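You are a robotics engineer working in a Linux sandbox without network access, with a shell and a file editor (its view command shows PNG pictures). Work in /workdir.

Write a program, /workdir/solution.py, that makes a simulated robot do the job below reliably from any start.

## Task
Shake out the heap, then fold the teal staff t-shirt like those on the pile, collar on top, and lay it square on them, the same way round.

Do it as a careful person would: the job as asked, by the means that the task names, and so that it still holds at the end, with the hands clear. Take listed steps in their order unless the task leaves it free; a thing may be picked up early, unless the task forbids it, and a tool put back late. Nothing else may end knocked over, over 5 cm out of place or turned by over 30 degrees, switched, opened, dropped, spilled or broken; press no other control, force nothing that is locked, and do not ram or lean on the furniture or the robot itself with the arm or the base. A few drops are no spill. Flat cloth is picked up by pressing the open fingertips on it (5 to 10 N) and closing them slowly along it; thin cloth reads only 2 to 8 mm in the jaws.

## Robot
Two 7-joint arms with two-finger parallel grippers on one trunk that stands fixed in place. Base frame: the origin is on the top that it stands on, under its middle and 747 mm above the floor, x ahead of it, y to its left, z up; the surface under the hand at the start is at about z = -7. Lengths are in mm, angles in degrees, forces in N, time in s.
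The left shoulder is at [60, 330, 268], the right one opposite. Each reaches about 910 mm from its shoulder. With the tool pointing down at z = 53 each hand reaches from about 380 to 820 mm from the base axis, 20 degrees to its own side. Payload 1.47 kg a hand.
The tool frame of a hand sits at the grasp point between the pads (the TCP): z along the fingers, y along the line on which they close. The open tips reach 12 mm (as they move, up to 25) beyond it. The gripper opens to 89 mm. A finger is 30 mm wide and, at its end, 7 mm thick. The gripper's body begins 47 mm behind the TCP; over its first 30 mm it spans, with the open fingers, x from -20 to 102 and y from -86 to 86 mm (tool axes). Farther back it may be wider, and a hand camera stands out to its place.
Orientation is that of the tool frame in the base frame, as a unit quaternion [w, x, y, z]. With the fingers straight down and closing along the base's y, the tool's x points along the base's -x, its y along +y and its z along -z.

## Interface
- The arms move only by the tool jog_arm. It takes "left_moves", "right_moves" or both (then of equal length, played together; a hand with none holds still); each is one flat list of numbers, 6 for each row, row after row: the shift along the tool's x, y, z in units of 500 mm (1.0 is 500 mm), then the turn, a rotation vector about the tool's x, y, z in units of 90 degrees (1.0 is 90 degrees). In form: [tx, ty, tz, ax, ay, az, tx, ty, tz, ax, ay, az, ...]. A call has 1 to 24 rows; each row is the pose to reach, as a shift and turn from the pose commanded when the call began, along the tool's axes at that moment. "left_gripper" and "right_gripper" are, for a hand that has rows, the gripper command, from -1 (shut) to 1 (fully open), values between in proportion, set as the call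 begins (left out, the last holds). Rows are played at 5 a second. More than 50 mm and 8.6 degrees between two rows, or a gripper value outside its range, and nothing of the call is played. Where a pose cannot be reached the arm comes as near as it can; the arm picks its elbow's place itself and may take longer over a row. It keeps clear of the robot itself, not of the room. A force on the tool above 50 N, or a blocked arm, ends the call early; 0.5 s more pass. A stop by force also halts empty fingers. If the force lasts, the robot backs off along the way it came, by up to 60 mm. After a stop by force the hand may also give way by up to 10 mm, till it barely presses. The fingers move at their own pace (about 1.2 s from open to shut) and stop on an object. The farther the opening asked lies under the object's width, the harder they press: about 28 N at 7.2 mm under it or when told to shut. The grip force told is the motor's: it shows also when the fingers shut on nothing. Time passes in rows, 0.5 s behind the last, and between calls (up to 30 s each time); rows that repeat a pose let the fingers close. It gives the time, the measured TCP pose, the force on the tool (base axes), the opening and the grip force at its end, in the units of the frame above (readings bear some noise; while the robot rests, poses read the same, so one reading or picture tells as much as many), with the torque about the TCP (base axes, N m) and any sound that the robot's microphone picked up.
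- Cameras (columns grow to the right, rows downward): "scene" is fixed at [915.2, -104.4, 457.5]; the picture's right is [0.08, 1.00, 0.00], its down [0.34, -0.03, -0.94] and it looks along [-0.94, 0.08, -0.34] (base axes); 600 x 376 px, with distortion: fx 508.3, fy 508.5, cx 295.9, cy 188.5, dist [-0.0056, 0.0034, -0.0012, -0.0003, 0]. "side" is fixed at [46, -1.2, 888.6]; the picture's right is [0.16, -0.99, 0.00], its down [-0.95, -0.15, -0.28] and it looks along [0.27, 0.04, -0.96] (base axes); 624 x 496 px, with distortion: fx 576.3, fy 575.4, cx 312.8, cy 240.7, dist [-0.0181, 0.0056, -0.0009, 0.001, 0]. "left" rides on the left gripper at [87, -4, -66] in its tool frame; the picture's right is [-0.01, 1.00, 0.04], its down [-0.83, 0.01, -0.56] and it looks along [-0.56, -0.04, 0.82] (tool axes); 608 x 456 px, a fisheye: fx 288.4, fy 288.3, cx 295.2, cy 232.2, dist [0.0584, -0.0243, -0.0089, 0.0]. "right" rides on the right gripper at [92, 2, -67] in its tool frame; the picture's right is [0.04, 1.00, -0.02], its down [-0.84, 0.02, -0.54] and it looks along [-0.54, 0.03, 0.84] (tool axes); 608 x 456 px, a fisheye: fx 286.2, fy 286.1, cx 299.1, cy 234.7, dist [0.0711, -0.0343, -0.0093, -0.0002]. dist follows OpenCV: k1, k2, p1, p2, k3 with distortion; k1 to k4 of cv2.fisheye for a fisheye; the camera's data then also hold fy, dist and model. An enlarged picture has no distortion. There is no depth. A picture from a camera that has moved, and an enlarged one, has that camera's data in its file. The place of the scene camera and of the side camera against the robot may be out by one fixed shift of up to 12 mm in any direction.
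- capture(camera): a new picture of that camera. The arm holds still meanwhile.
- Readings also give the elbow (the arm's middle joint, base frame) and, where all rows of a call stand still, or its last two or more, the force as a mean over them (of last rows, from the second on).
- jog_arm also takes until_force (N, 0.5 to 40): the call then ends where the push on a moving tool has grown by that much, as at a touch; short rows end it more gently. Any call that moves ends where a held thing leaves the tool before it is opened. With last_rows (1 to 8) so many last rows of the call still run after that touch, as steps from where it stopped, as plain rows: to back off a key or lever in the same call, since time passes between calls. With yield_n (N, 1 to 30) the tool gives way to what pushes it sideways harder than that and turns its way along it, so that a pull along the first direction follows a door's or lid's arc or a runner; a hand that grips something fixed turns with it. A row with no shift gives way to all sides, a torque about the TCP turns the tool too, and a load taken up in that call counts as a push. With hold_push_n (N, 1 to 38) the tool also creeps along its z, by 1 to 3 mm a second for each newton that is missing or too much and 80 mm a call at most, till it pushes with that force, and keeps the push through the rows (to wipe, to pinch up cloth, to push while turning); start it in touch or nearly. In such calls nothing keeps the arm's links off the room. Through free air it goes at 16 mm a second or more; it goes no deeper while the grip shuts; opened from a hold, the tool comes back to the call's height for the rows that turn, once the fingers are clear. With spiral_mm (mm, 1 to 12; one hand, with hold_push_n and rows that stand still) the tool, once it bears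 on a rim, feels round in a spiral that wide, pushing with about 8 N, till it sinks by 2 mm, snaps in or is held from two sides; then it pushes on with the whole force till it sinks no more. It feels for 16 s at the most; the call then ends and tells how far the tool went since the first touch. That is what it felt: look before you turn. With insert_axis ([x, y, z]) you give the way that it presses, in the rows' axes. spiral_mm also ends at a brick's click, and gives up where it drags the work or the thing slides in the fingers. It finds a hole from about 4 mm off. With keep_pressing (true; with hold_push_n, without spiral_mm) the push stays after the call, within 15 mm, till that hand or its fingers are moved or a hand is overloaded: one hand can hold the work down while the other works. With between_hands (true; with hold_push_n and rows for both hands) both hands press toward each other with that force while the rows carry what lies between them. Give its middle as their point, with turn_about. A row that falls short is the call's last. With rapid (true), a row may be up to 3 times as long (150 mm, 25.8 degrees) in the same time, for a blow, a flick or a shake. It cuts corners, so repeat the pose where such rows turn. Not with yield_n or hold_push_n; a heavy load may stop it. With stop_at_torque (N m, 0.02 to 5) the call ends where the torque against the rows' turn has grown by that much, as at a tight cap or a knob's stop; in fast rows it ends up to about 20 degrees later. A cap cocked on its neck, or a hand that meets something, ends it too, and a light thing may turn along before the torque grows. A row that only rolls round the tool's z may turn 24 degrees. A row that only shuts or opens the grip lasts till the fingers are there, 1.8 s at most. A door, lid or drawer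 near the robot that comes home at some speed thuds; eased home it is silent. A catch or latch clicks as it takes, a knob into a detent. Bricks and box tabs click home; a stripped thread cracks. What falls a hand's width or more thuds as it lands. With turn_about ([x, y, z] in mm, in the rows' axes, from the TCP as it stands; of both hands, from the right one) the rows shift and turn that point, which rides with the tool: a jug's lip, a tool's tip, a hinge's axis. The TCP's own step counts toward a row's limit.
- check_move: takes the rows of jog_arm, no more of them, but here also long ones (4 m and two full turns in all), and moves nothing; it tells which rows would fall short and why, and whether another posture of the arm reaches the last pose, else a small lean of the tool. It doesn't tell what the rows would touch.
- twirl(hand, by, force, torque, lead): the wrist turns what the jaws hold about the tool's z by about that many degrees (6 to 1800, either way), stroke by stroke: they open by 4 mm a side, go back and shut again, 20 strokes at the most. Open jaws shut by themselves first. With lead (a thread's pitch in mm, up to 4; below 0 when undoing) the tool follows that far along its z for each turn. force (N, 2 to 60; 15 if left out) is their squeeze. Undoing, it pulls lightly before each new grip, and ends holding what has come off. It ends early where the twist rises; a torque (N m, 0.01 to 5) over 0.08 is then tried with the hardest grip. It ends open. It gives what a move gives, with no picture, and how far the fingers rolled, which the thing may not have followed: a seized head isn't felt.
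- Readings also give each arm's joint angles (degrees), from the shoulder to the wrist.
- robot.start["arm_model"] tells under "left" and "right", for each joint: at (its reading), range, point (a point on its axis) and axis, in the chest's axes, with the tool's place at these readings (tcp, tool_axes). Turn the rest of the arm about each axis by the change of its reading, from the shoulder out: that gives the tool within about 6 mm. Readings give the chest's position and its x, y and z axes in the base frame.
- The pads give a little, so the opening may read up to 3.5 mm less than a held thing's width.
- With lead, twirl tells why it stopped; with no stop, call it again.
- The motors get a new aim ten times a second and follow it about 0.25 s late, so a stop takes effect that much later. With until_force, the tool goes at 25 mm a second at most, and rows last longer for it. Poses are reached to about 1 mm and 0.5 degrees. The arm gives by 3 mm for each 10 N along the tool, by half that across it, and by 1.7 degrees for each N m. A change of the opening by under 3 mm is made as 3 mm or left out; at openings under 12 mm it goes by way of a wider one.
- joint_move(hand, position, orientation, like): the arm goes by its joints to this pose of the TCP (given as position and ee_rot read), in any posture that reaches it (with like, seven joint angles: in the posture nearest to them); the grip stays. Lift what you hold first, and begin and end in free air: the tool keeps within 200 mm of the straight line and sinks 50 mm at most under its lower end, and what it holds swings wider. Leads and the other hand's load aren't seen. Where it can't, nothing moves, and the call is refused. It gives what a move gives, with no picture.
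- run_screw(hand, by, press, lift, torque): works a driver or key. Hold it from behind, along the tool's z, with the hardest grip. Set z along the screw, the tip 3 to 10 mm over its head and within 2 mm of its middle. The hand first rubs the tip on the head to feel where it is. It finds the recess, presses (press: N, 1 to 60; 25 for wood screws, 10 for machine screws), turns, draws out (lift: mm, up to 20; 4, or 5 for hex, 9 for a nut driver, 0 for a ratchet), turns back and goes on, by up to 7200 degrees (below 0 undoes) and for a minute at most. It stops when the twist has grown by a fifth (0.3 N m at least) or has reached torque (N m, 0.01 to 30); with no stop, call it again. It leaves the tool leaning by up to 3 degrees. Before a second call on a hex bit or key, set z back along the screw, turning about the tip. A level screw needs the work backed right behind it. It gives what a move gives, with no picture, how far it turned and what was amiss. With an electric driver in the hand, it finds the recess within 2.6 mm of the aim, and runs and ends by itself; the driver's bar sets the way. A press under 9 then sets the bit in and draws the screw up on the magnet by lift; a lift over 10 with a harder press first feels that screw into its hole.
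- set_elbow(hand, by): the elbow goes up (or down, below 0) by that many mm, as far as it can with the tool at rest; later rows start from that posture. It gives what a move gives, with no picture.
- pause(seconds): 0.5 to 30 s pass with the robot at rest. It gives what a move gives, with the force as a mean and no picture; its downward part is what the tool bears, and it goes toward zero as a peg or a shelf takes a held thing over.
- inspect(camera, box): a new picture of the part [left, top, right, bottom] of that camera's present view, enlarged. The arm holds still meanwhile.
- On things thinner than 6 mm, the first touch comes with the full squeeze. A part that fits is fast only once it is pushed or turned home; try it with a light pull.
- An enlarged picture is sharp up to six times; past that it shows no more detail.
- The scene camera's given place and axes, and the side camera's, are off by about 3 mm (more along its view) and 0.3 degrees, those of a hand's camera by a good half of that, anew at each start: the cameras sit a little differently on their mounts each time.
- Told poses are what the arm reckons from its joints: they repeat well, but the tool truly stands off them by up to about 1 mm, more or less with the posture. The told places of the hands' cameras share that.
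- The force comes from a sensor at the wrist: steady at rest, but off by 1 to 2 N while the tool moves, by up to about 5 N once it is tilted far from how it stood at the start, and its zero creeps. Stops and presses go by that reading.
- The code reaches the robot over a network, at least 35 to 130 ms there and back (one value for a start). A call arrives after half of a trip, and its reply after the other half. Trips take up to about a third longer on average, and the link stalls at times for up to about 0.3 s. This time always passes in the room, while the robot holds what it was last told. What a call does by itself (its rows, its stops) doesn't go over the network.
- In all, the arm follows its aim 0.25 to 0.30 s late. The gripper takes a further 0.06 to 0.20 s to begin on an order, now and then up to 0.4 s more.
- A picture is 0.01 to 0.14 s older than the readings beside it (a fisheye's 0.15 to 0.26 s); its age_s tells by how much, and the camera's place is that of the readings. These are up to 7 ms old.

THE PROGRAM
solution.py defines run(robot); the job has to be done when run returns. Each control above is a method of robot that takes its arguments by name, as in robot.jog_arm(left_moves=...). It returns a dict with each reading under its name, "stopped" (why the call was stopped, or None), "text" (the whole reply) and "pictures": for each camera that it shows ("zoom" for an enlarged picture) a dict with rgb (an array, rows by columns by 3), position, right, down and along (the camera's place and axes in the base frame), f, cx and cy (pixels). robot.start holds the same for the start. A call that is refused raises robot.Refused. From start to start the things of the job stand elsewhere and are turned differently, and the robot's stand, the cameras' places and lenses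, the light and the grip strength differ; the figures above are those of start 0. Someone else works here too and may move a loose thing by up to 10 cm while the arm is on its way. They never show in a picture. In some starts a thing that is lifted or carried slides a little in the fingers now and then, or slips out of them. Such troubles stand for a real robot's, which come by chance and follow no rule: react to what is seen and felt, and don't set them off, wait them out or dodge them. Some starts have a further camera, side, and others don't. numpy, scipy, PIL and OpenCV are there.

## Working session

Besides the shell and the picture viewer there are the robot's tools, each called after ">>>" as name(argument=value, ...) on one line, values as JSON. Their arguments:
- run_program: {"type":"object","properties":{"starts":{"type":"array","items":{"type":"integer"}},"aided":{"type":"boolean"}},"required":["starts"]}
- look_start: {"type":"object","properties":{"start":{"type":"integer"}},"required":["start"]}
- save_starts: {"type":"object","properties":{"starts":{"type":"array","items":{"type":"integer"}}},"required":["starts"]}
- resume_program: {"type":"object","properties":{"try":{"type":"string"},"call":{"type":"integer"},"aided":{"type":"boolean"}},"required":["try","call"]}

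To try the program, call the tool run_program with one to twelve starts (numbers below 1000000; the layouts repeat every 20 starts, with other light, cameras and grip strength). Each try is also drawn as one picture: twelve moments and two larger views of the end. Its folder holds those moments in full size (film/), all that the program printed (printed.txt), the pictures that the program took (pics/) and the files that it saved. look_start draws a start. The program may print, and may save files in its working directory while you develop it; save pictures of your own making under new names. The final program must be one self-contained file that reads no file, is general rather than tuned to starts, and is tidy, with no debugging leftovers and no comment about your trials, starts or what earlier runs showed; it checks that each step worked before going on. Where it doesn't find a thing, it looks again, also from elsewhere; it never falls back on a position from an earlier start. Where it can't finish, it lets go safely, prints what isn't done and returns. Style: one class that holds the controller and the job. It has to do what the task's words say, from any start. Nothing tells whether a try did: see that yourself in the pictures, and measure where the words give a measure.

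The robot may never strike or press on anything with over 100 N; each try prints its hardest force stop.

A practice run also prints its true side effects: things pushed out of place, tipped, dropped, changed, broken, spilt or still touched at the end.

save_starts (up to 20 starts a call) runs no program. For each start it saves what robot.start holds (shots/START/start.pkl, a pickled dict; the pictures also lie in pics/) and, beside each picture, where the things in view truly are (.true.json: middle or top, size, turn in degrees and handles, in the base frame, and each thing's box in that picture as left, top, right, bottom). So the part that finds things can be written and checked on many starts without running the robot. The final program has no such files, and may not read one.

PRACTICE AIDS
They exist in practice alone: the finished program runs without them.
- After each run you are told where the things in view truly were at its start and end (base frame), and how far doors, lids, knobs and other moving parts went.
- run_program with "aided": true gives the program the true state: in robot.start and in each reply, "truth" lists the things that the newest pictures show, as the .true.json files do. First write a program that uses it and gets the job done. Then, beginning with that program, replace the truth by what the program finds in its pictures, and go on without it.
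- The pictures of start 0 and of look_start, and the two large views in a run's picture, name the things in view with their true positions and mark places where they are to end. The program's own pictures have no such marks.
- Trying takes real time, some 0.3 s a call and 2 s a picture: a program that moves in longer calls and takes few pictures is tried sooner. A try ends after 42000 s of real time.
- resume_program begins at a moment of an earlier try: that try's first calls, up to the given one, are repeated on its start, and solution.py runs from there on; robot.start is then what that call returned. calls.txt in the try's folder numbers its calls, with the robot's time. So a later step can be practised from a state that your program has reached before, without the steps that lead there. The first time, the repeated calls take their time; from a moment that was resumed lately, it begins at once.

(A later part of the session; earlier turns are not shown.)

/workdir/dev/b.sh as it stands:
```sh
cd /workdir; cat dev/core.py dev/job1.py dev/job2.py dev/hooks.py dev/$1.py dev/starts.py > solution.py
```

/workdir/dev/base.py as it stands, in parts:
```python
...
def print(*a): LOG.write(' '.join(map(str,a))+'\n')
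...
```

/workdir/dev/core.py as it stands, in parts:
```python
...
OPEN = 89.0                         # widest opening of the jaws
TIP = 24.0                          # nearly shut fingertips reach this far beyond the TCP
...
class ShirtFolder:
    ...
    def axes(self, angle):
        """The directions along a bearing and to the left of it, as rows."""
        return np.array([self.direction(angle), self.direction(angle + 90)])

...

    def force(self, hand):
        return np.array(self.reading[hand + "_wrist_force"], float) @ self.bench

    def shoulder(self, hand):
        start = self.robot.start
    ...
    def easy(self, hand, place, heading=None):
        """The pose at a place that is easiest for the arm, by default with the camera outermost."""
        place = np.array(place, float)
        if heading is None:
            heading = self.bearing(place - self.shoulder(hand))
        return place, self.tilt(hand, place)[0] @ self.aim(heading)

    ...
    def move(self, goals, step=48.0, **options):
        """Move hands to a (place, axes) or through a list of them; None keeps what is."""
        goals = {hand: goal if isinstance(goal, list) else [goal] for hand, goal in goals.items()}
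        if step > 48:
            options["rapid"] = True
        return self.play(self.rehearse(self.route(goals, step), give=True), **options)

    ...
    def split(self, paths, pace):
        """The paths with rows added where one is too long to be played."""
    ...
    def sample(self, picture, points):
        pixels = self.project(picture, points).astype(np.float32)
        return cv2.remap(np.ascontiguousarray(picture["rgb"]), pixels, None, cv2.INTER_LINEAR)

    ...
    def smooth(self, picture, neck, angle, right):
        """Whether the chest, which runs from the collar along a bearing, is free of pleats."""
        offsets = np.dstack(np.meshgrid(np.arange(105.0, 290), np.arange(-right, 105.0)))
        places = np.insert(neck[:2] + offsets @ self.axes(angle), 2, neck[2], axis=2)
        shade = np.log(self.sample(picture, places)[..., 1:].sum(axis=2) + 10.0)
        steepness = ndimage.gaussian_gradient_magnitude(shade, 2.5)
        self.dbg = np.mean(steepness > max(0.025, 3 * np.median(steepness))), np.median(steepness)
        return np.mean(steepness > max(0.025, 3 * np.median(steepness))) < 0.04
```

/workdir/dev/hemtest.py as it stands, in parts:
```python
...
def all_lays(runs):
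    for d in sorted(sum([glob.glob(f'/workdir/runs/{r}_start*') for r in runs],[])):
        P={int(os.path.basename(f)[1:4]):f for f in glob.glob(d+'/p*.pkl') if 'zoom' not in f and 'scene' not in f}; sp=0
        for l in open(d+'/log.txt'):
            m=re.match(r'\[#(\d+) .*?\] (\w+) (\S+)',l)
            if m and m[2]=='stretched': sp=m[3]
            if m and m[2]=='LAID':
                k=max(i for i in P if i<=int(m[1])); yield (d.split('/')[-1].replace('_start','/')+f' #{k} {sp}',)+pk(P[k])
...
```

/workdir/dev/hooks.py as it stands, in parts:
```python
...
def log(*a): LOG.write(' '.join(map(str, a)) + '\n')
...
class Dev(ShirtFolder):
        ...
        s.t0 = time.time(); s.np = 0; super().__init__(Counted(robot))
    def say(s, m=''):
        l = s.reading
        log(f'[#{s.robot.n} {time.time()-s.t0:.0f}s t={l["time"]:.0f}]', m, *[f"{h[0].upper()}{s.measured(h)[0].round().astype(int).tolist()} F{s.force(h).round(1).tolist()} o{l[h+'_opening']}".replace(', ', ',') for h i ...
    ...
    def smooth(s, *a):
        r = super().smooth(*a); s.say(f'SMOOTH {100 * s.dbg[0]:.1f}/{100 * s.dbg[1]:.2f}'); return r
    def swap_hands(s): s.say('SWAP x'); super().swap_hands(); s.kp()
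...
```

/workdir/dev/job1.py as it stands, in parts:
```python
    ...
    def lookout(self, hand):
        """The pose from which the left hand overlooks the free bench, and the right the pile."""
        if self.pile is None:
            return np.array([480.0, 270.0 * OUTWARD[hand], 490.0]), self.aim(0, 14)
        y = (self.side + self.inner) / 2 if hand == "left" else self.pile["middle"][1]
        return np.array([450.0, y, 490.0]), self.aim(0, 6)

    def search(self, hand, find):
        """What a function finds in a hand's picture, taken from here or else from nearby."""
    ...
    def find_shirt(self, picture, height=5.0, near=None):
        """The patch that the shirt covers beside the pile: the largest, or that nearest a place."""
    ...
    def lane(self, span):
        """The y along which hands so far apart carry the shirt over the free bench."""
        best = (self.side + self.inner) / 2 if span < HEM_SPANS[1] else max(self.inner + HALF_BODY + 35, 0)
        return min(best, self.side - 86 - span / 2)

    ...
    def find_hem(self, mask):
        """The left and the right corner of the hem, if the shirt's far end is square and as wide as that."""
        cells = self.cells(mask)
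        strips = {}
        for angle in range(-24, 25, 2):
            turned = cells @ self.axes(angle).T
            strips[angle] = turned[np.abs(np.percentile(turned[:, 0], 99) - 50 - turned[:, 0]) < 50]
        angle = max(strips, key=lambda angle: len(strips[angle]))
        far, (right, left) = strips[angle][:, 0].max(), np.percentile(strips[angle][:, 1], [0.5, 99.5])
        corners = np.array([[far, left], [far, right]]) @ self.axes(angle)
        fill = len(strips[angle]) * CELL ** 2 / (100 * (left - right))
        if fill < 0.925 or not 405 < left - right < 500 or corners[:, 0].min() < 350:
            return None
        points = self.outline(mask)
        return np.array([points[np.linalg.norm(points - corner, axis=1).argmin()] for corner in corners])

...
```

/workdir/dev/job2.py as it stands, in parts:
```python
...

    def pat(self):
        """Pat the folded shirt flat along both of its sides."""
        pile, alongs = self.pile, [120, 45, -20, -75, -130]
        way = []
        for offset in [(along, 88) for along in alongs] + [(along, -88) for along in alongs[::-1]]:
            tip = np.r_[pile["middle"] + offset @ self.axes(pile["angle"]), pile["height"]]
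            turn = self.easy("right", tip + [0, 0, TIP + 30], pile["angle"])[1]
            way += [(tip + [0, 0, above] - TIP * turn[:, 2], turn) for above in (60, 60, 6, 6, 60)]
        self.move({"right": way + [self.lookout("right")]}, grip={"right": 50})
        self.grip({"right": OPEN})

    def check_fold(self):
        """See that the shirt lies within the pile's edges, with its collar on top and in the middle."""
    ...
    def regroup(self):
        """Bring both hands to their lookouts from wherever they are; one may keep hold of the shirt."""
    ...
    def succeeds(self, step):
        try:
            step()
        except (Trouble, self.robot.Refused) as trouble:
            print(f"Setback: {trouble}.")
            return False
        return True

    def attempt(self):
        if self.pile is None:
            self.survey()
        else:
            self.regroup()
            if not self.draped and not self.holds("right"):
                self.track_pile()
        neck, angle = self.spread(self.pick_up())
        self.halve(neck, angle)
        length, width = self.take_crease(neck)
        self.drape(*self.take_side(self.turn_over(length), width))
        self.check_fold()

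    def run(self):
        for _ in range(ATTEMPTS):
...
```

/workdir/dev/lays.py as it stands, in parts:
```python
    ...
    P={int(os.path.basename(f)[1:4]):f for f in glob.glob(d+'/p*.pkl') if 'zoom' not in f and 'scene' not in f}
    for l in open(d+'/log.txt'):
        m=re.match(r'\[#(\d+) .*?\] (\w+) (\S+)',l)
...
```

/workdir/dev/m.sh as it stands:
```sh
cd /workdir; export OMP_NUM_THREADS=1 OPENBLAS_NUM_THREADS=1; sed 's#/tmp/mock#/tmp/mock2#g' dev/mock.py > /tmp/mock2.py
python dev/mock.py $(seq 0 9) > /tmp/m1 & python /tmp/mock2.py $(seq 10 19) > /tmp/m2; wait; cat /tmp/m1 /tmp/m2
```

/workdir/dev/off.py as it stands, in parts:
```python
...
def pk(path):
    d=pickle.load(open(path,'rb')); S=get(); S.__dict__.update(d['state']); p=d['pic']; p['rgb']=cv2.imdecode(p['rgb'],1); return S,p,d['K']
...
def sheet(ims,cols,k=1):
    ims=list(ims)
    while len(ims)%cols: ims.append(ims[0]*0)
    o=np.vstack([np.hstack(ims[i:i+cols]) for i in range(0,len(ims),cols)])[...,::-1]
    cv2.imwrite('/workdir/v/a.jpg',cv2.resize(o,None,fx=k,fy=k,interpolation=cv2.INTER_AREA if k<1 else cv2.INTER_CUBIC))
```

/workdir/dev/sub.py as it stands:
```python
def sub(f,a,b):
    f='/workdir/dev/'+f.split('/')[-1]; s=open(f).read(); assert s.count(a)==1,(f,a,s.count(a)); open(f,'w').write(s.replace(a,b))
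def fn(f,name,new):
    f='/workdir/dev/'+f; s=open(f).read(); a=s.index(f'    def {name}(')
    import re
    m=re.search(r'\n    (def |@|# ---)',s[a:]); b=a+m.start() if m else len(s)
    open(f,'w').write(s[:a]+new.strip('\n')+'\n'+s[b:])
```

View /workdir/v/before.jpg

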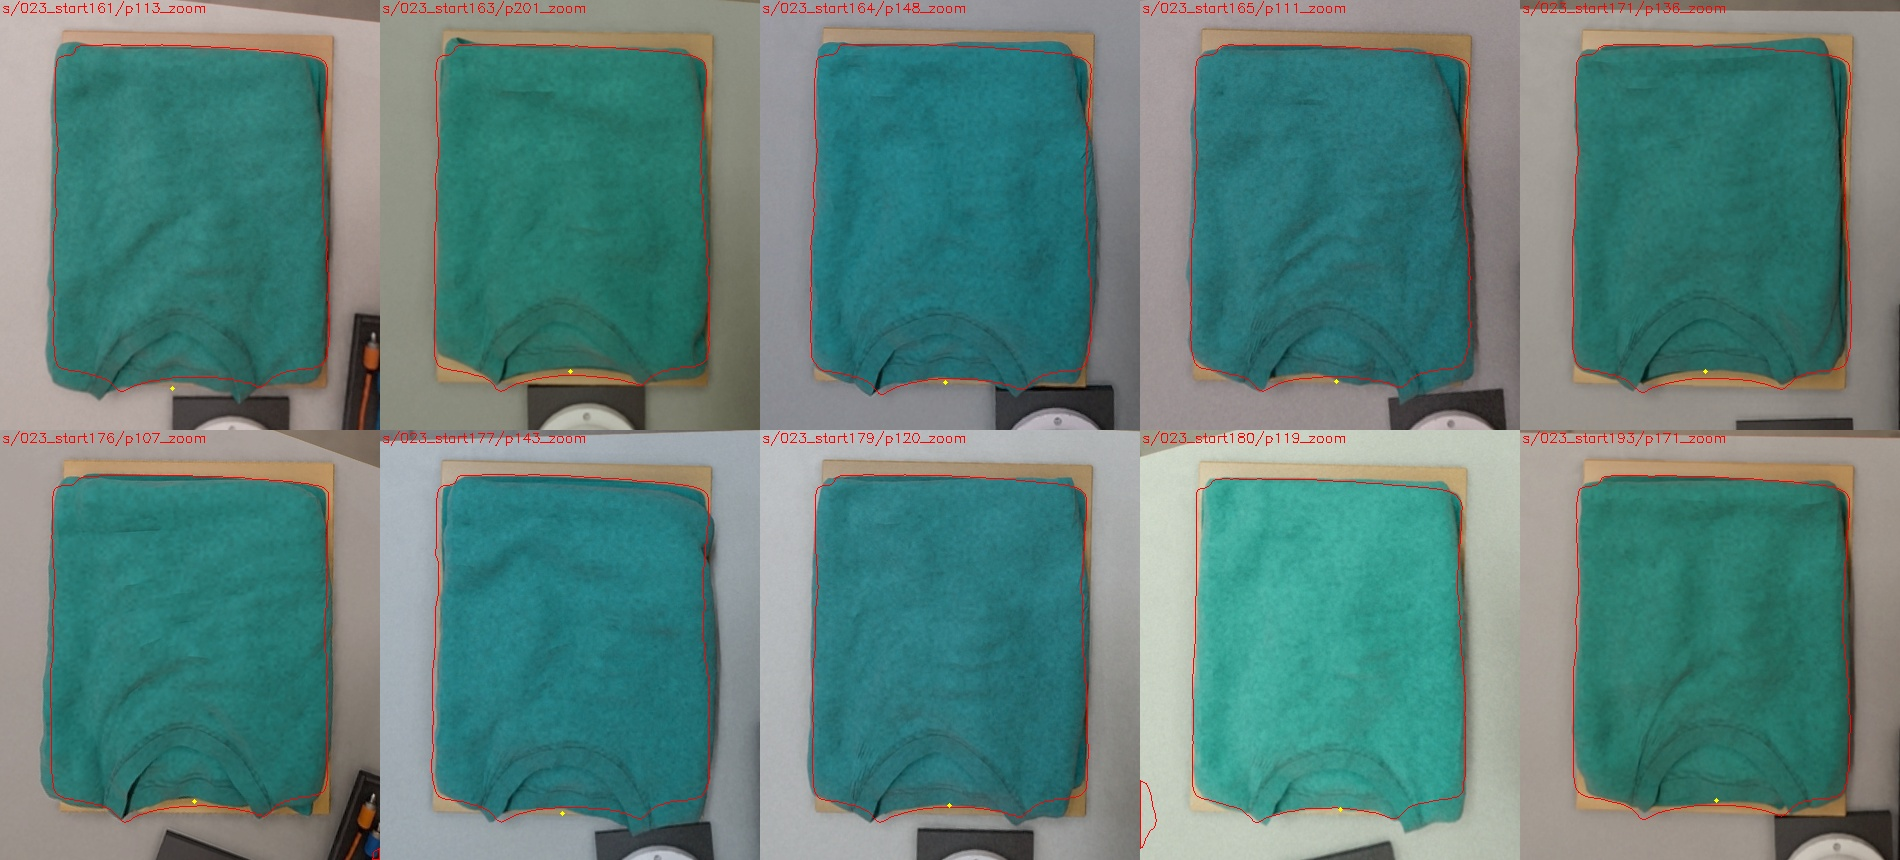

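View /workdir/v/a.jpg

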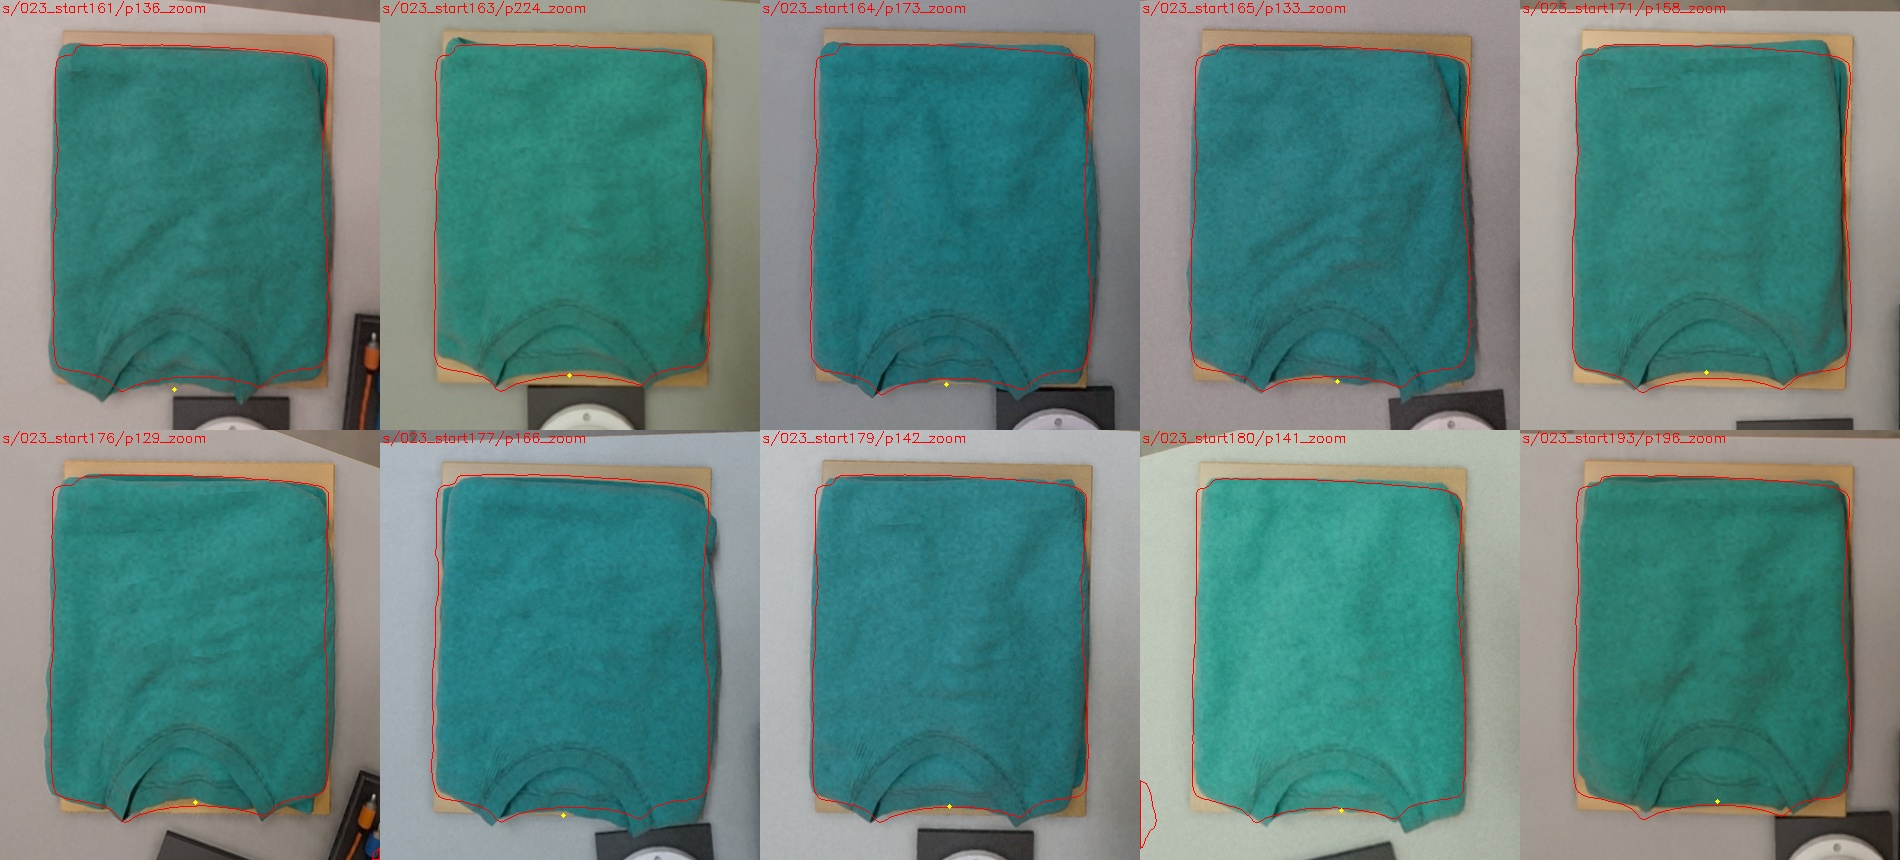

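```bash
cd /workdir; cat > dev/st.py <<'EOF'
"""stereo height maps before/after pat"""
from off import *
import re
from scipy import ndimage
ims=[]
for d in sorted(glob.glob('/workdir/runs/023_start*')):
    ns=[int(m[1]) for l in open(d+'/log.txt') if (m:=re.match(r'\[#(\d+) .*?\] HEIGHT',l))]
    for n in ns:
        S,p,K=pk(f'{d}/p{n:03d}_zoom.pkl'); _,q,_=pk(f'{d}/p{n-3:03d}_zoom.pkl'); P=S.pile; ax=S.axes(P['angle'])
        u,v=np.meshgrid(np.arange(190,-190,-1.),np.arange(150,-150,-1.),indexing='ij'); X=P['middle']+np.dstack([u,v])@ax
        hs=np.arange(30,104,2.); C=[]
        def bp(pic,h):
            g=np.log(S.sample(pic,np.dstack([X,u*0+h]))[...,1:].sum(2)+10.).astype(np.float32); g=cv2.GaussianBlur(g,(0,0),1.2)-cv2.GaussianBlur(g,(0,0),6); return g/np.sqrt(cv2.GaussianBlur(g*g,(0,0),9)+1e-9)
        for h in hs: C.append(cv2.GaussianBlur(bp(p,h)*bp(q,h),(0,0),10))
        H=hs[np.argmax(C,0)]; im=cv2.applyColorMap(np.clip((H-45)*255/50,0,255).astype(np.uint8),cv2.COLORMAP_TURBO)[...,::-1].copy()
        cv2.putText(im,d[-3:],(2,20),0,.7,(255,255,255),2); ims.append(im); I=H[35:-45,30:-30]; print(d[-3:],np.percentile(I,[5,50,95,99]),round(I.std(),1))
sheet(ims,10,.62)
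EOF
python dev/st.py; cp v/a.jpg v/st.jpg; cat dev/lays.py
```

```text
161 [62. 70. 84. 86.] 7.4
161 [62. 68. 76. 78.] 5.3
163 [54. 62. 72. 76.] 5.7
163 [60. 66. 72. 74.] 4.2
164 [66. 76. 90. 96.] 7.0
164 [66. 72. 82. 86.] 5.8
165 [64. 76. 92. 94.] 8.1
165 [58. 70. 78. 80.] 6.6
171 [62. 74. 84. 86.] 6.9
171 [62. 72. 84. 88.] 6.8
176 [64. 74. 86. 88.] 7.2
176 [62. 70. 76. 78.] 5.0
177 [62. 72. 86. 90.] 7.8
177 [62. 70. 78. 80.] 5.4
179 [ 62.  68.  78. 102.] 6.3
179 [ 60.  66.  74. 102.] 6.1
180 [52. 62. 72. 72.] 6.0
180 [52. 58. 70. 70.] 5.6
193 [64. 72. 82. 94.] 6.5
193 [50. 58. 68. 70.] 6.0
"""plan views of all lays/collar views: python dev/lays.py run scale starts"""
from off import *
import re
rows=[]
for n in sys.argv[3:]:
    d=f'/workdir/runs/{sys.argv[1]}_start{n}'; ims=[]; sp=0
    P={int(os.path.basename(f)[1:4]):f for f in glob.glob(d+'/p*.pkl') if 'zoom' not in f and 'scene' not in f}
    for l in open(d+'/log.txt'):
        m=re.match(r'\[#(\d+) .*?\] (\w+) (\S+)',l)
        if not m: continue
        if m[2]=='stretched': sp=m[3]
        if m[2] in os.environ.get('W','LAID').split(','):
            k=max(i for i in P if i<=int(m[1])) if m[2]!='SWAP' else min(i for i in P if i>int(m[1])); S,p,K=pk(P[k])
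            ims.append(crop(S,bright(S.plan_view(p,5)),K,f'{n} #{k} {m[2]} {sp}'))
    rows.append(ims)
c=int(os.environ.get('C',0))
if c: sheet(sum(rows,[]),c,float(sys.argv[2]))
else:
    c=max(map(len,rows)); z=sum(rows,[])[0]*0; sheet(sum([r+[z]*(c-len(r)) for r in rows],[]),c,float(sys.argv[2]))
```

View /workdir/v/st.jpg

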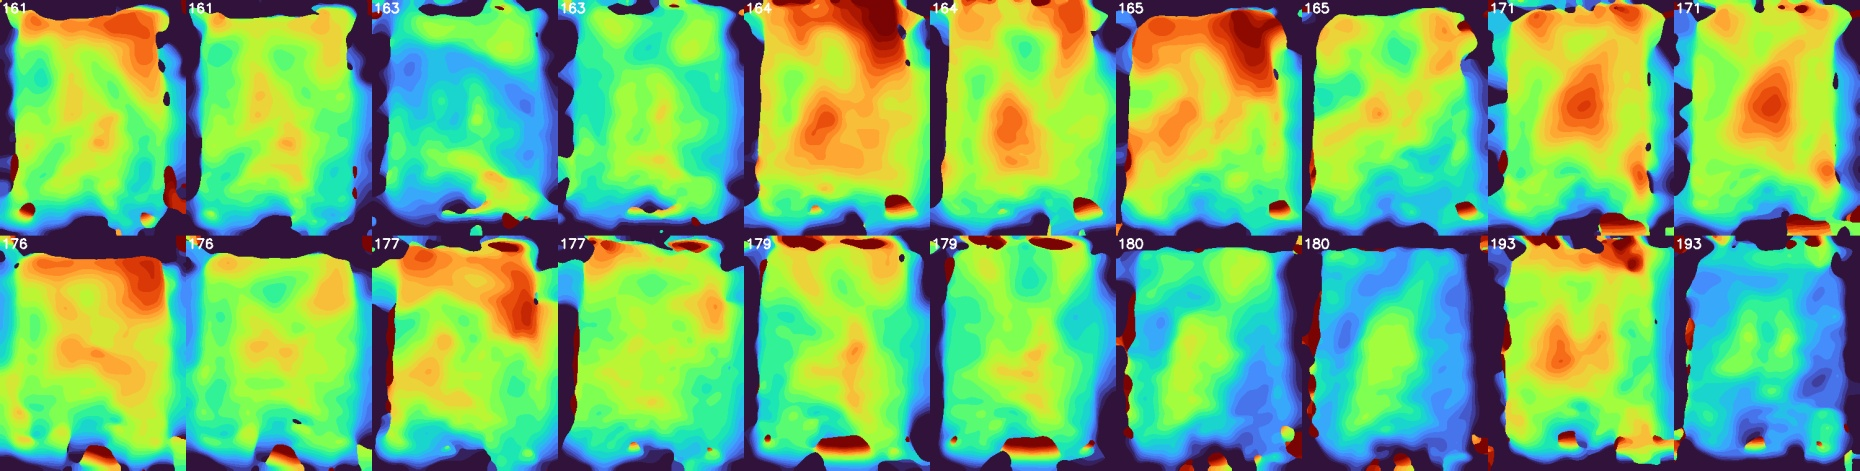

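```bash
cd /workdir; W=LAID,COLLAR C=5 python dev/lays.py 023 0.85 170
```

```text
(no output)
```

View /workdir/v/a.jpg

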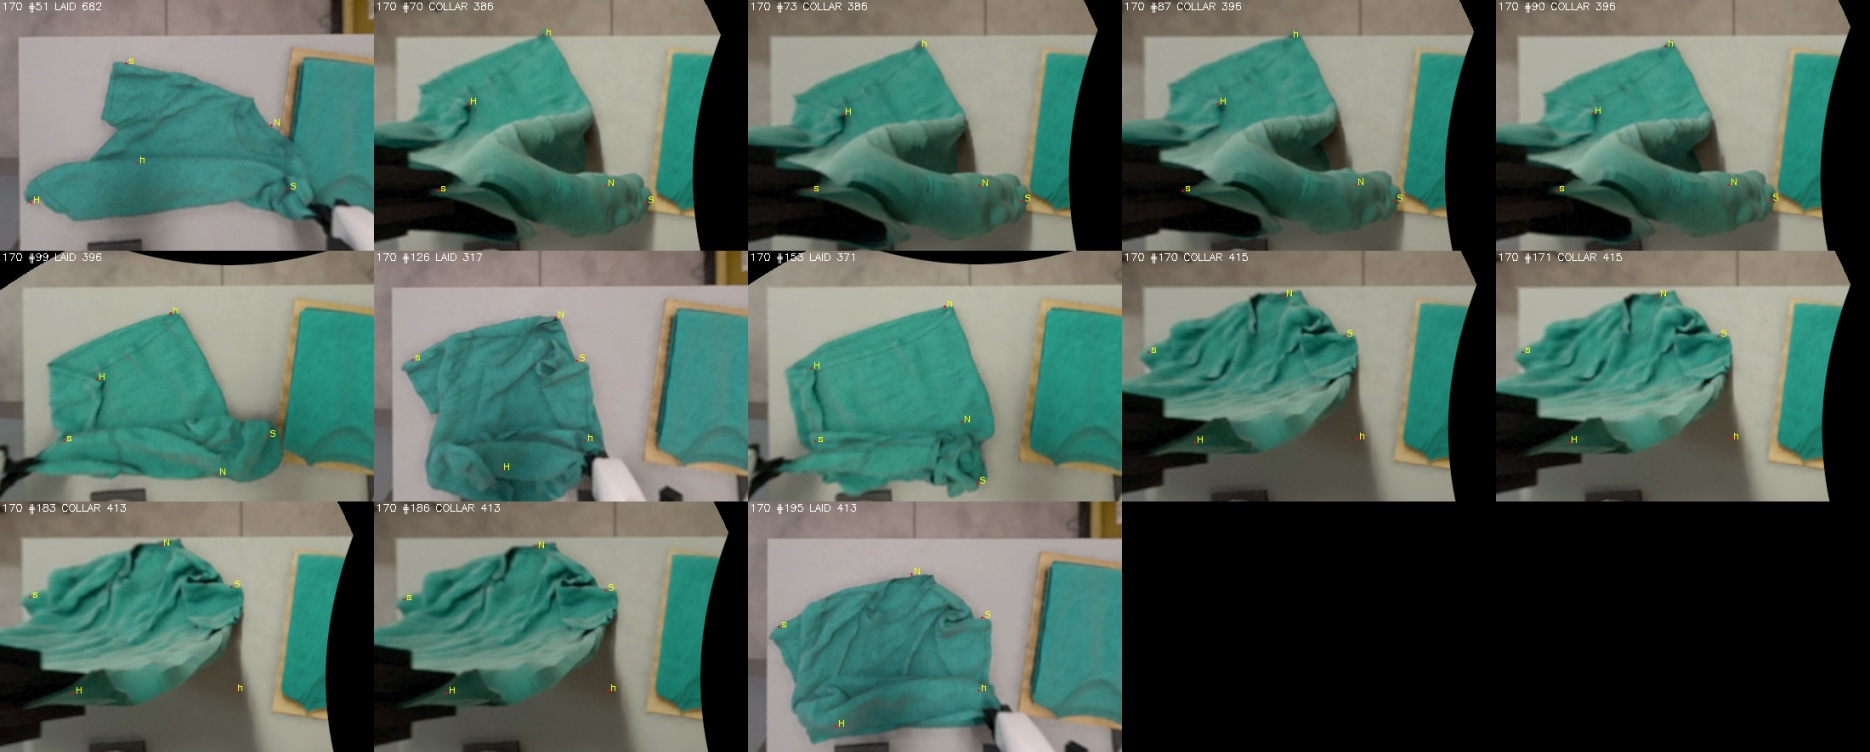

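```bash
cd /workdir; cat > dev/seq.py <<'EOF'
import glob,re,sys
for d in sorted(sum([glob.glob(f'/workdir/runs/{r}_start*') for r in sys.argv[1:]],[])):
    o=[]
    for l in open(d+'/log.txt'):
        m=re.match(r'\[#(\d+) .*?t=(\d+)\] (\w+) ?(\S*)',l)
        if not m: continue
        k,v=m[3],m[4]
        if k=='stretched': o.append(v)
        elif k=='LAID' and v=='True': o.append('H')
        elif k=='COLLAR' and v!='None': o.append('C')
        elif k=='hang': o.append('h')
        elif k in('SWAP','TROUBLE','DONE','TIMEOUT'): o.append(k[:4]+m[2]*(k in('DONE','TIMEOUT')))
    print(d[-12:],*o)
EOF
python dev/seq.py 018 020 021 022 023; cat dev/hemtest.py | head -40
```

```text
018_start100 h h 682 650 453 C DONE223
018_start101 h h 657 631 H 462 TROU h 682 682 H 453 C DONE330
018_start103 h h 614 570 682 H TROU h 682 649 H 433 C TROU
018_start105 TROU h h 682 682 H TROU h 682 682 682 679
018_start107 h h 634 544 682 682 H 451 453 C SWAP 451 452
018_start108 h TROU h h 682 682 H TROU h h 653 TROU h
018_start109 h h 682 675 H 458 C DONE226
018_start110 h h 682 682 H 463 C SWAP 450 C DONE261
018_start113 h h 609 569 682 H TROU h 682 664 H 447 C SWAP 431
018_start114 h h 682 546 682 H TROU h 682 612 439 C SWAP
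018_start116 h h 682 628 457 682 635 670 449 682
018_start119 h h h 595 441 682 675 H TROU h 682 596 674
020_start122 h h 682 559 630 H 451 C DONE281 TROU h h h h 682
020_start125 h h 682 682 H 449 C SWAP 431 C TROU h h h
020_start126 h h 680 553 682 682 H 461 C DONE313
020_start127 h h 632 494 H 449 C SWAP 438 C DONE272 TROU h h h h 619
020_start128 h h 683 682 H 450 C DONE238 TROU h h h h 639 459
020_start132 h h 682 682 H 459 C DONE236 TROU h h h 648 518
020_start133 h h 647 526 482 476 679 601 H 443 C SWAP 447 C DONE414
020_start134 h h 682 654 408 506 645 659 427 682
020_start135 h h 662 562 682 682 H 456 C SWAP 441 C DONE370
020_start136 h h 682 585 H 451 C TROU h h h h 682
020_start137 h h 682 654 439 H 435 C DONE268 TROU h h h h 682
020_start139 h h 682 521 464 682 640 H 451 C SWAP 446 451
021_start140 h h 682 682 H 464 C SWAP 468 C DONE273
021_start141 h h 674 583 H 462 C DONE222
021_start143 h h 682 539 682 H 471 C SWAP 466 C DONE313
021_start144 h h 629 606 H 463 C SWAP 479 C TROU h h 627 480 316 TIME436
021_start145 h h 682 659 H 441 C SWAP 457 C DONE286
021_start149 h h 678 529 H 464 C DONE240
021_start150 h h 682 663 H 386 C SWAP 425 C TROU h h 682 682 H 440 C DONE463
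021_start151 h h h 667 559 682 H 437 C TROU h h 682 682 H TIME404
021_start154 h h 682 682 H 447 448 569 H 462 464 553 H 467 C SWAP 471 C DONE473
021_start156 h h 682 649 H 446 C DONE241
021_start158 h h 682 682 H 448 C DONE238
021_start159 h h 682 516 H 465 C SWAP 475 C TROU h h 682 682 H 450 C DONE485
022_start160 h h 682 662 449 449 H 428 C DONE332
022_start162 h h 674 668 H 453 C SWAP 475 C DONE278
022_start166 h h 610 546 682 H 444 C DONE267
022_start167 h h 649 594 682 H 459 C SWAP 465 C DONE318
022_start168 h h 672 682 H 460 C SWAP 459 C DONE286
022_start169 h h 682 658 H 452 C TROU h h 682 682 H TIME351
022_start172 h h h 682 682 H 449 C SWAP 462 C DONE295
022_start173 h h 682 602 441 C SWAP 460 C DONE273
022_start175 h h 679 630 H 451 C DONE233
022_start178 h h 682 682 H 443 C DONE238
022_start189 h h 682 682 H 466 C DONE241
022_start209 h h 682 565 H 452 C DONE228
023_start161 h h 682 446 H 453 C DONE238
023_start163 h h h h 618 541 TROU h 671 557 682 H 463 C DONE391
023_start164 h h h 682 543 682 H 442 C DONE303
023_start165 h h 682 652 459 C DONE237
023_start170 h h 682 H 386 396 317 371 H 415 413 TIME348
023_start171 h h 682 682 H 449 C SWAP 453 C DONE278
023_start174 h h 634 424 293 372 573 H 451 C SWAP TIME331
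023_start176 h h 682 558 H 448 C DONE234
023_start177 h h 682 552 682 H 446 C DONE259
023_start179 h h 683 622 H 436 C DONE244
023_start180 h h 682 538 H 445 C SWAP 463 C DONE281
023_start193 TROU h h 682 551 682 H 450 C SWAP 458 C DONE336
from off import *
import re
def all_lays(runs):
    for d in sorted(sum([glob.glob(f'/workdir/runs/{r}_start*') for r in runs],[])):
        P={int(os.path.basename(f)[1:4]):f for f in glob.glob(d+'/p*.pkl') if 'zoom' not in f and 'scene' not in f}; sp=0
        for l in open(d+'/log.txt'):
            m=re.match(r'\[#(\d+) .*?\] (\w+) (\S+)',l)
            if m and m[2]=='stretched': sp=m[3]
            if m and m[2]=='LAID':
                k=max(i for i in P if i<=int(m[1])); yield (d.split('/')[-1].replace('_start','/')+f' #{k} {sp}',)+pk(P[k])
if __name__=='__main__':
  R=[]
  for name,S,p,K in all_lays(['011','012']):
    m=S.find_shirt(p,near=[400,S.lane(600)]); c=np.argwhere(m)*2.+G['MAP_ORIGIN']; best=(0,)
    for a in np.arange(-24,25,2.):
        u,v=S.axes(a)@c.T; far=np.percentile(u,99); s=(u>far-100)&(u<far); lo,hi=np.percentile(v[s],[.5,99.5]); best=max(best,(s.sum()*4/100,a,hi-lo,far))
    ss=abs(K[0,1]-K[1,1])>300 and min(K[:2,0])>max(K[2:4,0])-10
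    R.append((round(best[0]),name,ss,'a',best[1],'w',round(best[2]),'far',round(best[3]),'fill',round(best[0]/best[2],2)))
  for r in sorted(R)[::-1][:42]: print(*r)
  print(len(R),sum(r[2] for r in R))
```

```bash
cd /workdir; W=LAID,COLLAR C=5 python dev/lays.py 023 0.85 174 163
```

```text
(no output)
```

View /workdir/v/a.jpg

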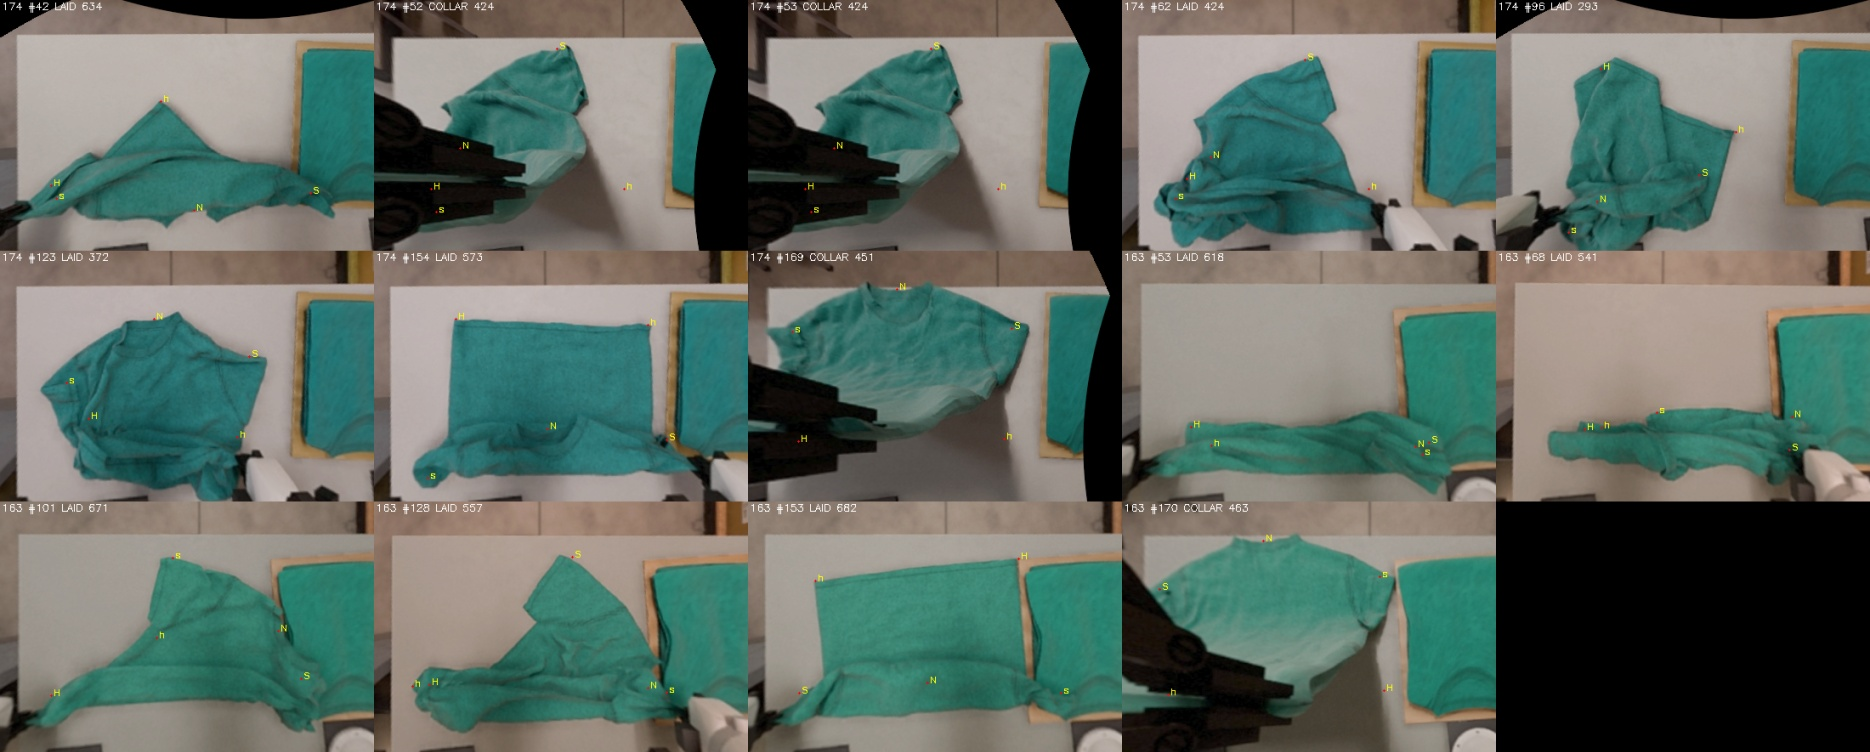

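```bash
cd /workdir/dev; cat > hem2.py <<'EOF'
from hemtest import *
R=[]
for name,S,p,K in all_lays(['018','020','021','022','023']):
    try: m=S.find_shirt(p,near=[400,S.lane(600)])
    except Exception: continue
    cells=S.cells(m); strips={}
    for a in range(-36,37,2):
        t=cells@S.axes(a).T; strips[a]=t[np.abs(np.percentile(t[:,0],99)-50-t[:,0])<50]
    a=max(range(-24,25,2),key=lambda a:len(strips[a])); a2=max(strips,key=lambda a:len(strips[a]))
    r,l=np.percentile(strips[a][:,1],[.5,99.5]); fill=len(strips[a])*4/100/(l-r); h=S.find_hem(m)
    ss=K is not None and abs(K[0,1]-K[1,1])>300 and min(K[:2,0])>max(K[2:4,0])+30
    if h is not None or ss:
        e=[round(np.linalg.norm(K[:2,:2]-c,axis=1).min()) for c in h] if h is not None and K is not None else None
        R.append((round(fill,3),name,a,a2,round(l-r),e))
for r in sorted(R)[:34]: print(*r)
print(len(R), sorted(r[2] for r in R if r[5] and max(r[5])<60))
EOF
python hem2.py
```

```text
0.738 023/174 #96 293 -24 -36 385 None
0.927 023/170 #51 682 -18 -18 423 [241, 335]
0.974 021/159 #59 516 12 12 418 [11, 5]
0.976 023/170 #153 371 20 20 429 [58, 14]
0.99 020/127 #56 494 12 12 464 [11, 9]
1.0 023/179 #74 622 18 18 462 [12, 7]
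1.002 022/166 #88 682 -2 -2 456 [2, 6]
1.002 022/167 #89 682 12 12 453 [10, 3]
1.003 018/119 #55 441 -8 -8 400 None
1.003 020/122 #100 630 -2 -2 464 [1, 8]
1.003 021/141 #62 583 8 8 449 [4, 6]
1.003 023/164 #102 682 -2 -2 454 [2, 4]
1.004 018/110 #74 682 -2 -2 469 [10, 4]
1.004 018/113 #81 682 2 2 464 [1, 5]
1.004 023/180 #64 538 -2 -2 459 [3, 10]
1.005 020/136 #71 585 18 18 470 [8, 10]
1.005 022/168 #74 682 6 6 465 [12, 8]
1.006 020/137 #90 439 18 18 458 [11, 10]
1.006 021/150 #75 663 -10 -10 409 [4, 60]
1.006 021/159 #189 682 4 4 465 [6, 8]
1.006 022/160 #134 449 16 16 443 [37, 5]
1.006 022/162 #66 668 -2 -2 475 [6, 2]
1.007 018/101 #69 631 10 10 461 [9, 8]
1.007 018/103 #86 682 6 6 451 [9, 11]
1.007 018/105 #80 682 -6 -6 473 [7, 7]
1.007 018/114 #101 682 -2 -2 463 [6, 9]
1.007 021/151 #108 682 4 4 457 [4, 7]
1.007 023/176 #65 558 12 12 466 [7, 7]
1.008 018/101 #132 682 -2 -2 471 [7, 5]
1.008 018/103 #147 649 6 6 434 [9, 17]
1.008 018/113 #138 664 4 4 464 [2, 5]
1.008 021/140 #76 682 14 14 467 [3, 8]
1.008 021/150 #202 682 2 2 469 [7, 5]
1.008 023/174 #154 573 -2 -2 463 [5, 7]
67 [-10, -6, -6, -4, -4, -2, -2, -2, -2, -2, -2, -2, -2, -2, -2, -2, -2, -2, -2, 2, 2, 2, 2, 2, 2, 4, 4, 4, 4, 4, 4, 6, 6, 6, 6, 6, 6, 6, 6, 6, 6, 8, 8, 8, 8, 8, 8, 8, 10, 10, 10, 10, 12, 12, 12, 12, 14, 16, 16, 18, 18, 18, 20]
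```

```bash
cd /workdir/dev; cat > /tmp/ed.py <<'EOF'
import sys; sys.path.insert(0,'/workdir/dev')
from sub import *
sub('job1.py','fill < 0.925','fill < 0.96')
sub('core.py','''        self.dbg = np.mean(steepness > max(0.025, 3 * np.median(steepness))), np.median(steepness)
''','')
sub('hooks.py',"s.say(f'SMOOTH {100 * s.dbg[0]:.1f}/{100 * s.dbg[1]:.2f}')","s.say(f'SMOOTH {r}')")
fn('job2.py','pat','''    def pat(self):
        """Pat the folded shirt flat, row by row."""
        pile = self.pile
        for along, across in ((128, 88), (50, -88), (-30, 88), (-105, -88)):
            way = []
            for spot in pile["middle"] + [[along, across], [along, 0], [along, -across]] @ self.axes(pile["angle"]):
                turn = self.easy("right", np.r_[spot, pile["height"] + TIP + 30], pile["angle"])[1]
                way += [(np.r_[spot, pile["height"] + above] - TIP * turn[:, 2], turn) for above in (60, 60, 6, 6, 60)]
            self.move({"right": way}, grip={"right": 50})
        self.move({"right": self.lookout("right")}, grip={"right": OPEN})
''')
sub('job2.py','''        self.check_fold()

    def run''','''        if not self.succeeds(self.pat):
            self.regroup()
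        self.check_fold()

    def run''')
EOF
python /tmp/ed.py; grep -n -A14 "def pat" job2.py; cd ..; sh dev/b.sh mk5; sh dev/m.sh | cut -c1-160;  sh dev/b.sh mk; sh dev/m.sh | cut -c1-160
cat dev/core.py dev/job1.py dev/job2.py > solution.py
python - <<'EOF'
import re
s=open('/workdir/solution.py').read()
for n in re.findall(r'def (\w+)',s)+re.findall(r'^([A-Z_]+)\b',s,re.M):
    if len(re.findall(r'(?:self\.|\b(?<!def )(?<![\w.]))'+n+r'\b',s))<(2 if n.isupper() else 1) or (n.islower() and not re.search(r'self\.'+n+r'\b',s)): print('unused?',n)
print(max(map(len,s.split('\n'))), len(s.split('\n')))
EOF
python -m pyflakes solution.py 2>&1 | head
```

```text
136:    def pat(self):
137-        """Pat the folded shirt flat, row by row."""
138-        pile = self.pile
139-        for along, across in ((128, 88), (50, -88), (-30, 88), (-105, -88)):
140-            way = []
141-            for spot in pile["middle"] + [[along, across], [along, 0], [along, -across]] @ self.axes(pile["angle"]):
142-                turn = self.easy("right", np.r_[spot, pile["height"] + TIP + 30], pile["angle"])[1]
143-                way += [(np.r_[spot, pile["height"] + above] - TIP * turn[:, 2], turn) for above in (60, 60, 6, 6, 60)]
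144-            self.move({"right": way}, grip={"right": 50})
145-        self.move({"right": self.lookout("right")}, grip={"right": OPEN})
146-
147-    def check_fold(self):
148-        """See that the shirt lies within the pile's edges, with its collar on top and in the middle."""
149-        pile, picture = self.pile, self.capture("right")
150-        axes, top = self.axes(pile["angle"]), pile["height"] + 12
0 t 101 gap (86, 13, ()) j3 22 0 | [ 358. -387.] -12 (27, 1) (27, 1) (27, 0)
1 t 118 gap (23, 32, ()) j3 27 0 | [ 364. -259.] 8 (27, 1) (31, 3) (38, 2)
2 t 101 gap (93, 13, ()) j3 21 0 | [ 358. -206.] 10 (27, 2) (27, 3) (27, 2)
3 t 141 gap (14, 38, ()) j3 29 0 | [ 358. -288.] 7 (38, 4) (46, 2) (35, 3)
4 t 110 gap (20, 30, ()) j3 28 0 | [ 344. -204.] 7 (27, 2) (26, 2) (35, 3)
5 t 110 gap (39, 31, ()) j3 25 0 | [ 356. -216.] -5 (27, 0) (27, 1) (35, 1)
6 t 102 gap (39, 30, ()) j3 24 0 | [ 372. -206.] 5 (27, 1) (27, 2) (27, 1)
7 t 102 gap (93, 13, ()) j3 22 0 | [ 369. -179.] 0 (27, 1) (27, 1) (27, 1)
8 t 102 gap (92, 13, ()) j3 23 0 | [ 338. -201.] 5 (27, 2) (27, 2) (27, 1)
9 t 102 gap (96, 29, ()) j3 16 0 | [ 376. -460.] 10 (27, 4) (27, 4) (27, 3)
10 t 124 gap (13, 33, ()) j3 28 0 | [ 355. -207.] -5 (29, 1) (38, 2) (35, 2)
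11 t 101 gap (93, 13, ()) j3 22 0 | [ 381. -229.] 3 (27, 1) (27, 2) (27, 1)
12 t 101 gap (92, 13, ()) j3 21 0 | [ 361. -213.] 8 (27, 2) (27, 3) (27, 1)
13 t 117 gap (15, 32, ()) j3 29 0 | [ 344. -189.] 3 (27, 1) (32, 2) (36, 3)
14 t 113 gap (17, 31, ()) j3 26 0 | [ 377. -228.] 0 (27, 1) (27, 1) (38, 2)
15 t 101 gap (91, 13, ()) j3 21 0 | [ 376. -209.] 2 (27, 2) (27, 2) (27, 1)
16 t 102 gap (84, 21, ()) j3 22 0 | [ 350. -220.] 24 (27, 3) (27, 3) (27, 3)
17 t 110 gap (24, 31, ()) j3 27 0 | [ 368. -235.] -3 (27, 1) (27, 1) (36, 2)
18 t 110 gap (35, 31, ()) j3 26 0 | [ 347. -244.] 4 (27, 1) (27, 2) (35, 2)
19 t 117 gap (41, 32, ()) j3 26 0 | [ 351. -296.] 5 (27, 2) (28, 2) (41, 2)
0 t 279 gap (18, 121, (17, 10)) j3 55 0 | [#133 5s t=279] DONE
1 t 270 gap (13, 119, (17, 10)) j3 72 0 | [#131 5s t=270] DONE
2 t 278 gap (12, 122, (17, 10)) j3 53 0 | [#134 5s t=278] DONE
3 t 285 gap (9, 100, ()) j3 71 0 | [#133 5s t=285] DONE
4 t 272 gap (15, 105, ()) j3 57 0 | [#131 5s t=272] DONE
5 t 268 gap (15, 105, ()) j3 90 0 | [#130 5s t=268] DONE
6 t 269 gap (14, 104, ()) j3 60 0 | [#129 5s t=269] DONE
7 t 271 gap (15, 108, ()) j3 57 0 | [#131 5s t=271] DONE
8 t 270 gap (9, 88, (13, 12)) j3 83 0 | [#128 5s t=270] DONE
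9 t 282 gap (11, 41, (13, 12)) j3 62 9 | [#134 6s t=282] DONE
10 t 272 gap (15, 102, ()) j3 62 0 | [#130 5s t=272] DONE
11 t 276 gap (14, 120, (17, 10)) j3 58 0 | [#132 5s t=276] DONE
12 t 283 gap (13, 124, (17, 10)) j3 57 0 | [#136 5s t=283] DONE
13 t 273 gap (13, 105, ()) j3 88 0 | [#132 5s t=273] DONE
14 t 268 gap (16, 104, ()) j3 73 0 | [#129 5s t=268] DONE
15 t 276 gap (13, 108, ()) j3 58 0 | [#133 5s t=276] DONE
16 t 271 gap (10, 119, (13, 11)) j3 74 0 | [#130 5s t=271] DONE
17 t 263 gap (14, 100, ()) j3 62 0 | [#125 5s t=263] DONE
18 t 275 gap (12, 105, ()) j3 61 0 | [#132 5s t=275] DONE
19 t 276 gap (1, 102, ()) j3 57 0 | [#132 5s t=276] DONE
unused? __init__
unused? force
unused? edge
unused? far_edge
unused? first_peak
unused? merit
unused? stop
unused? run
unused? run
128 1243
python3.13: No module named pyflakes
```

```bash
cd /workdir/dev; cat > /tmp/ed.py <<'EOF'
import sys; sys.path.insert(0,'/workdir/dev')
from sub import *
sub('core.py','''    def force(self, hand):
        return np.array(self.reading[hand + "_wrist_force"], float) @ self.bench

''','')
sub('hooks.py',"    def say(s, m=''):","    def force(s, h): return np.array(s.reading[h + '_wrist_force'], float) @ s.bench\n    def say(s, m=''):")
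EOF
python /tmp/ed.py; cd ..; sh dev/b.sh mk; sh dev/m.sh | grep -c DONE
cat dev/core.py dev/job1.py dev/job2.py > solution.py; grep -n "\.force\|dbg\|open(\|truth" solution.py; awk 'length>120{print FILENAME": "FNR": "length}' solution.py; python -c "import ast;ast.parse(open('solution.py').read())"; mkdir -p dev_old11; cp dev/*.py dev/*.sh solution.py dev_old11/; md5sum solution.py
```

```text
20
solution.py: 19: 121
solution.py: 334: 123
solution.py: 692: 128
solution.py: 1080: 123
0444eebe38b3f8165af244bf73e96460  solution.py
```

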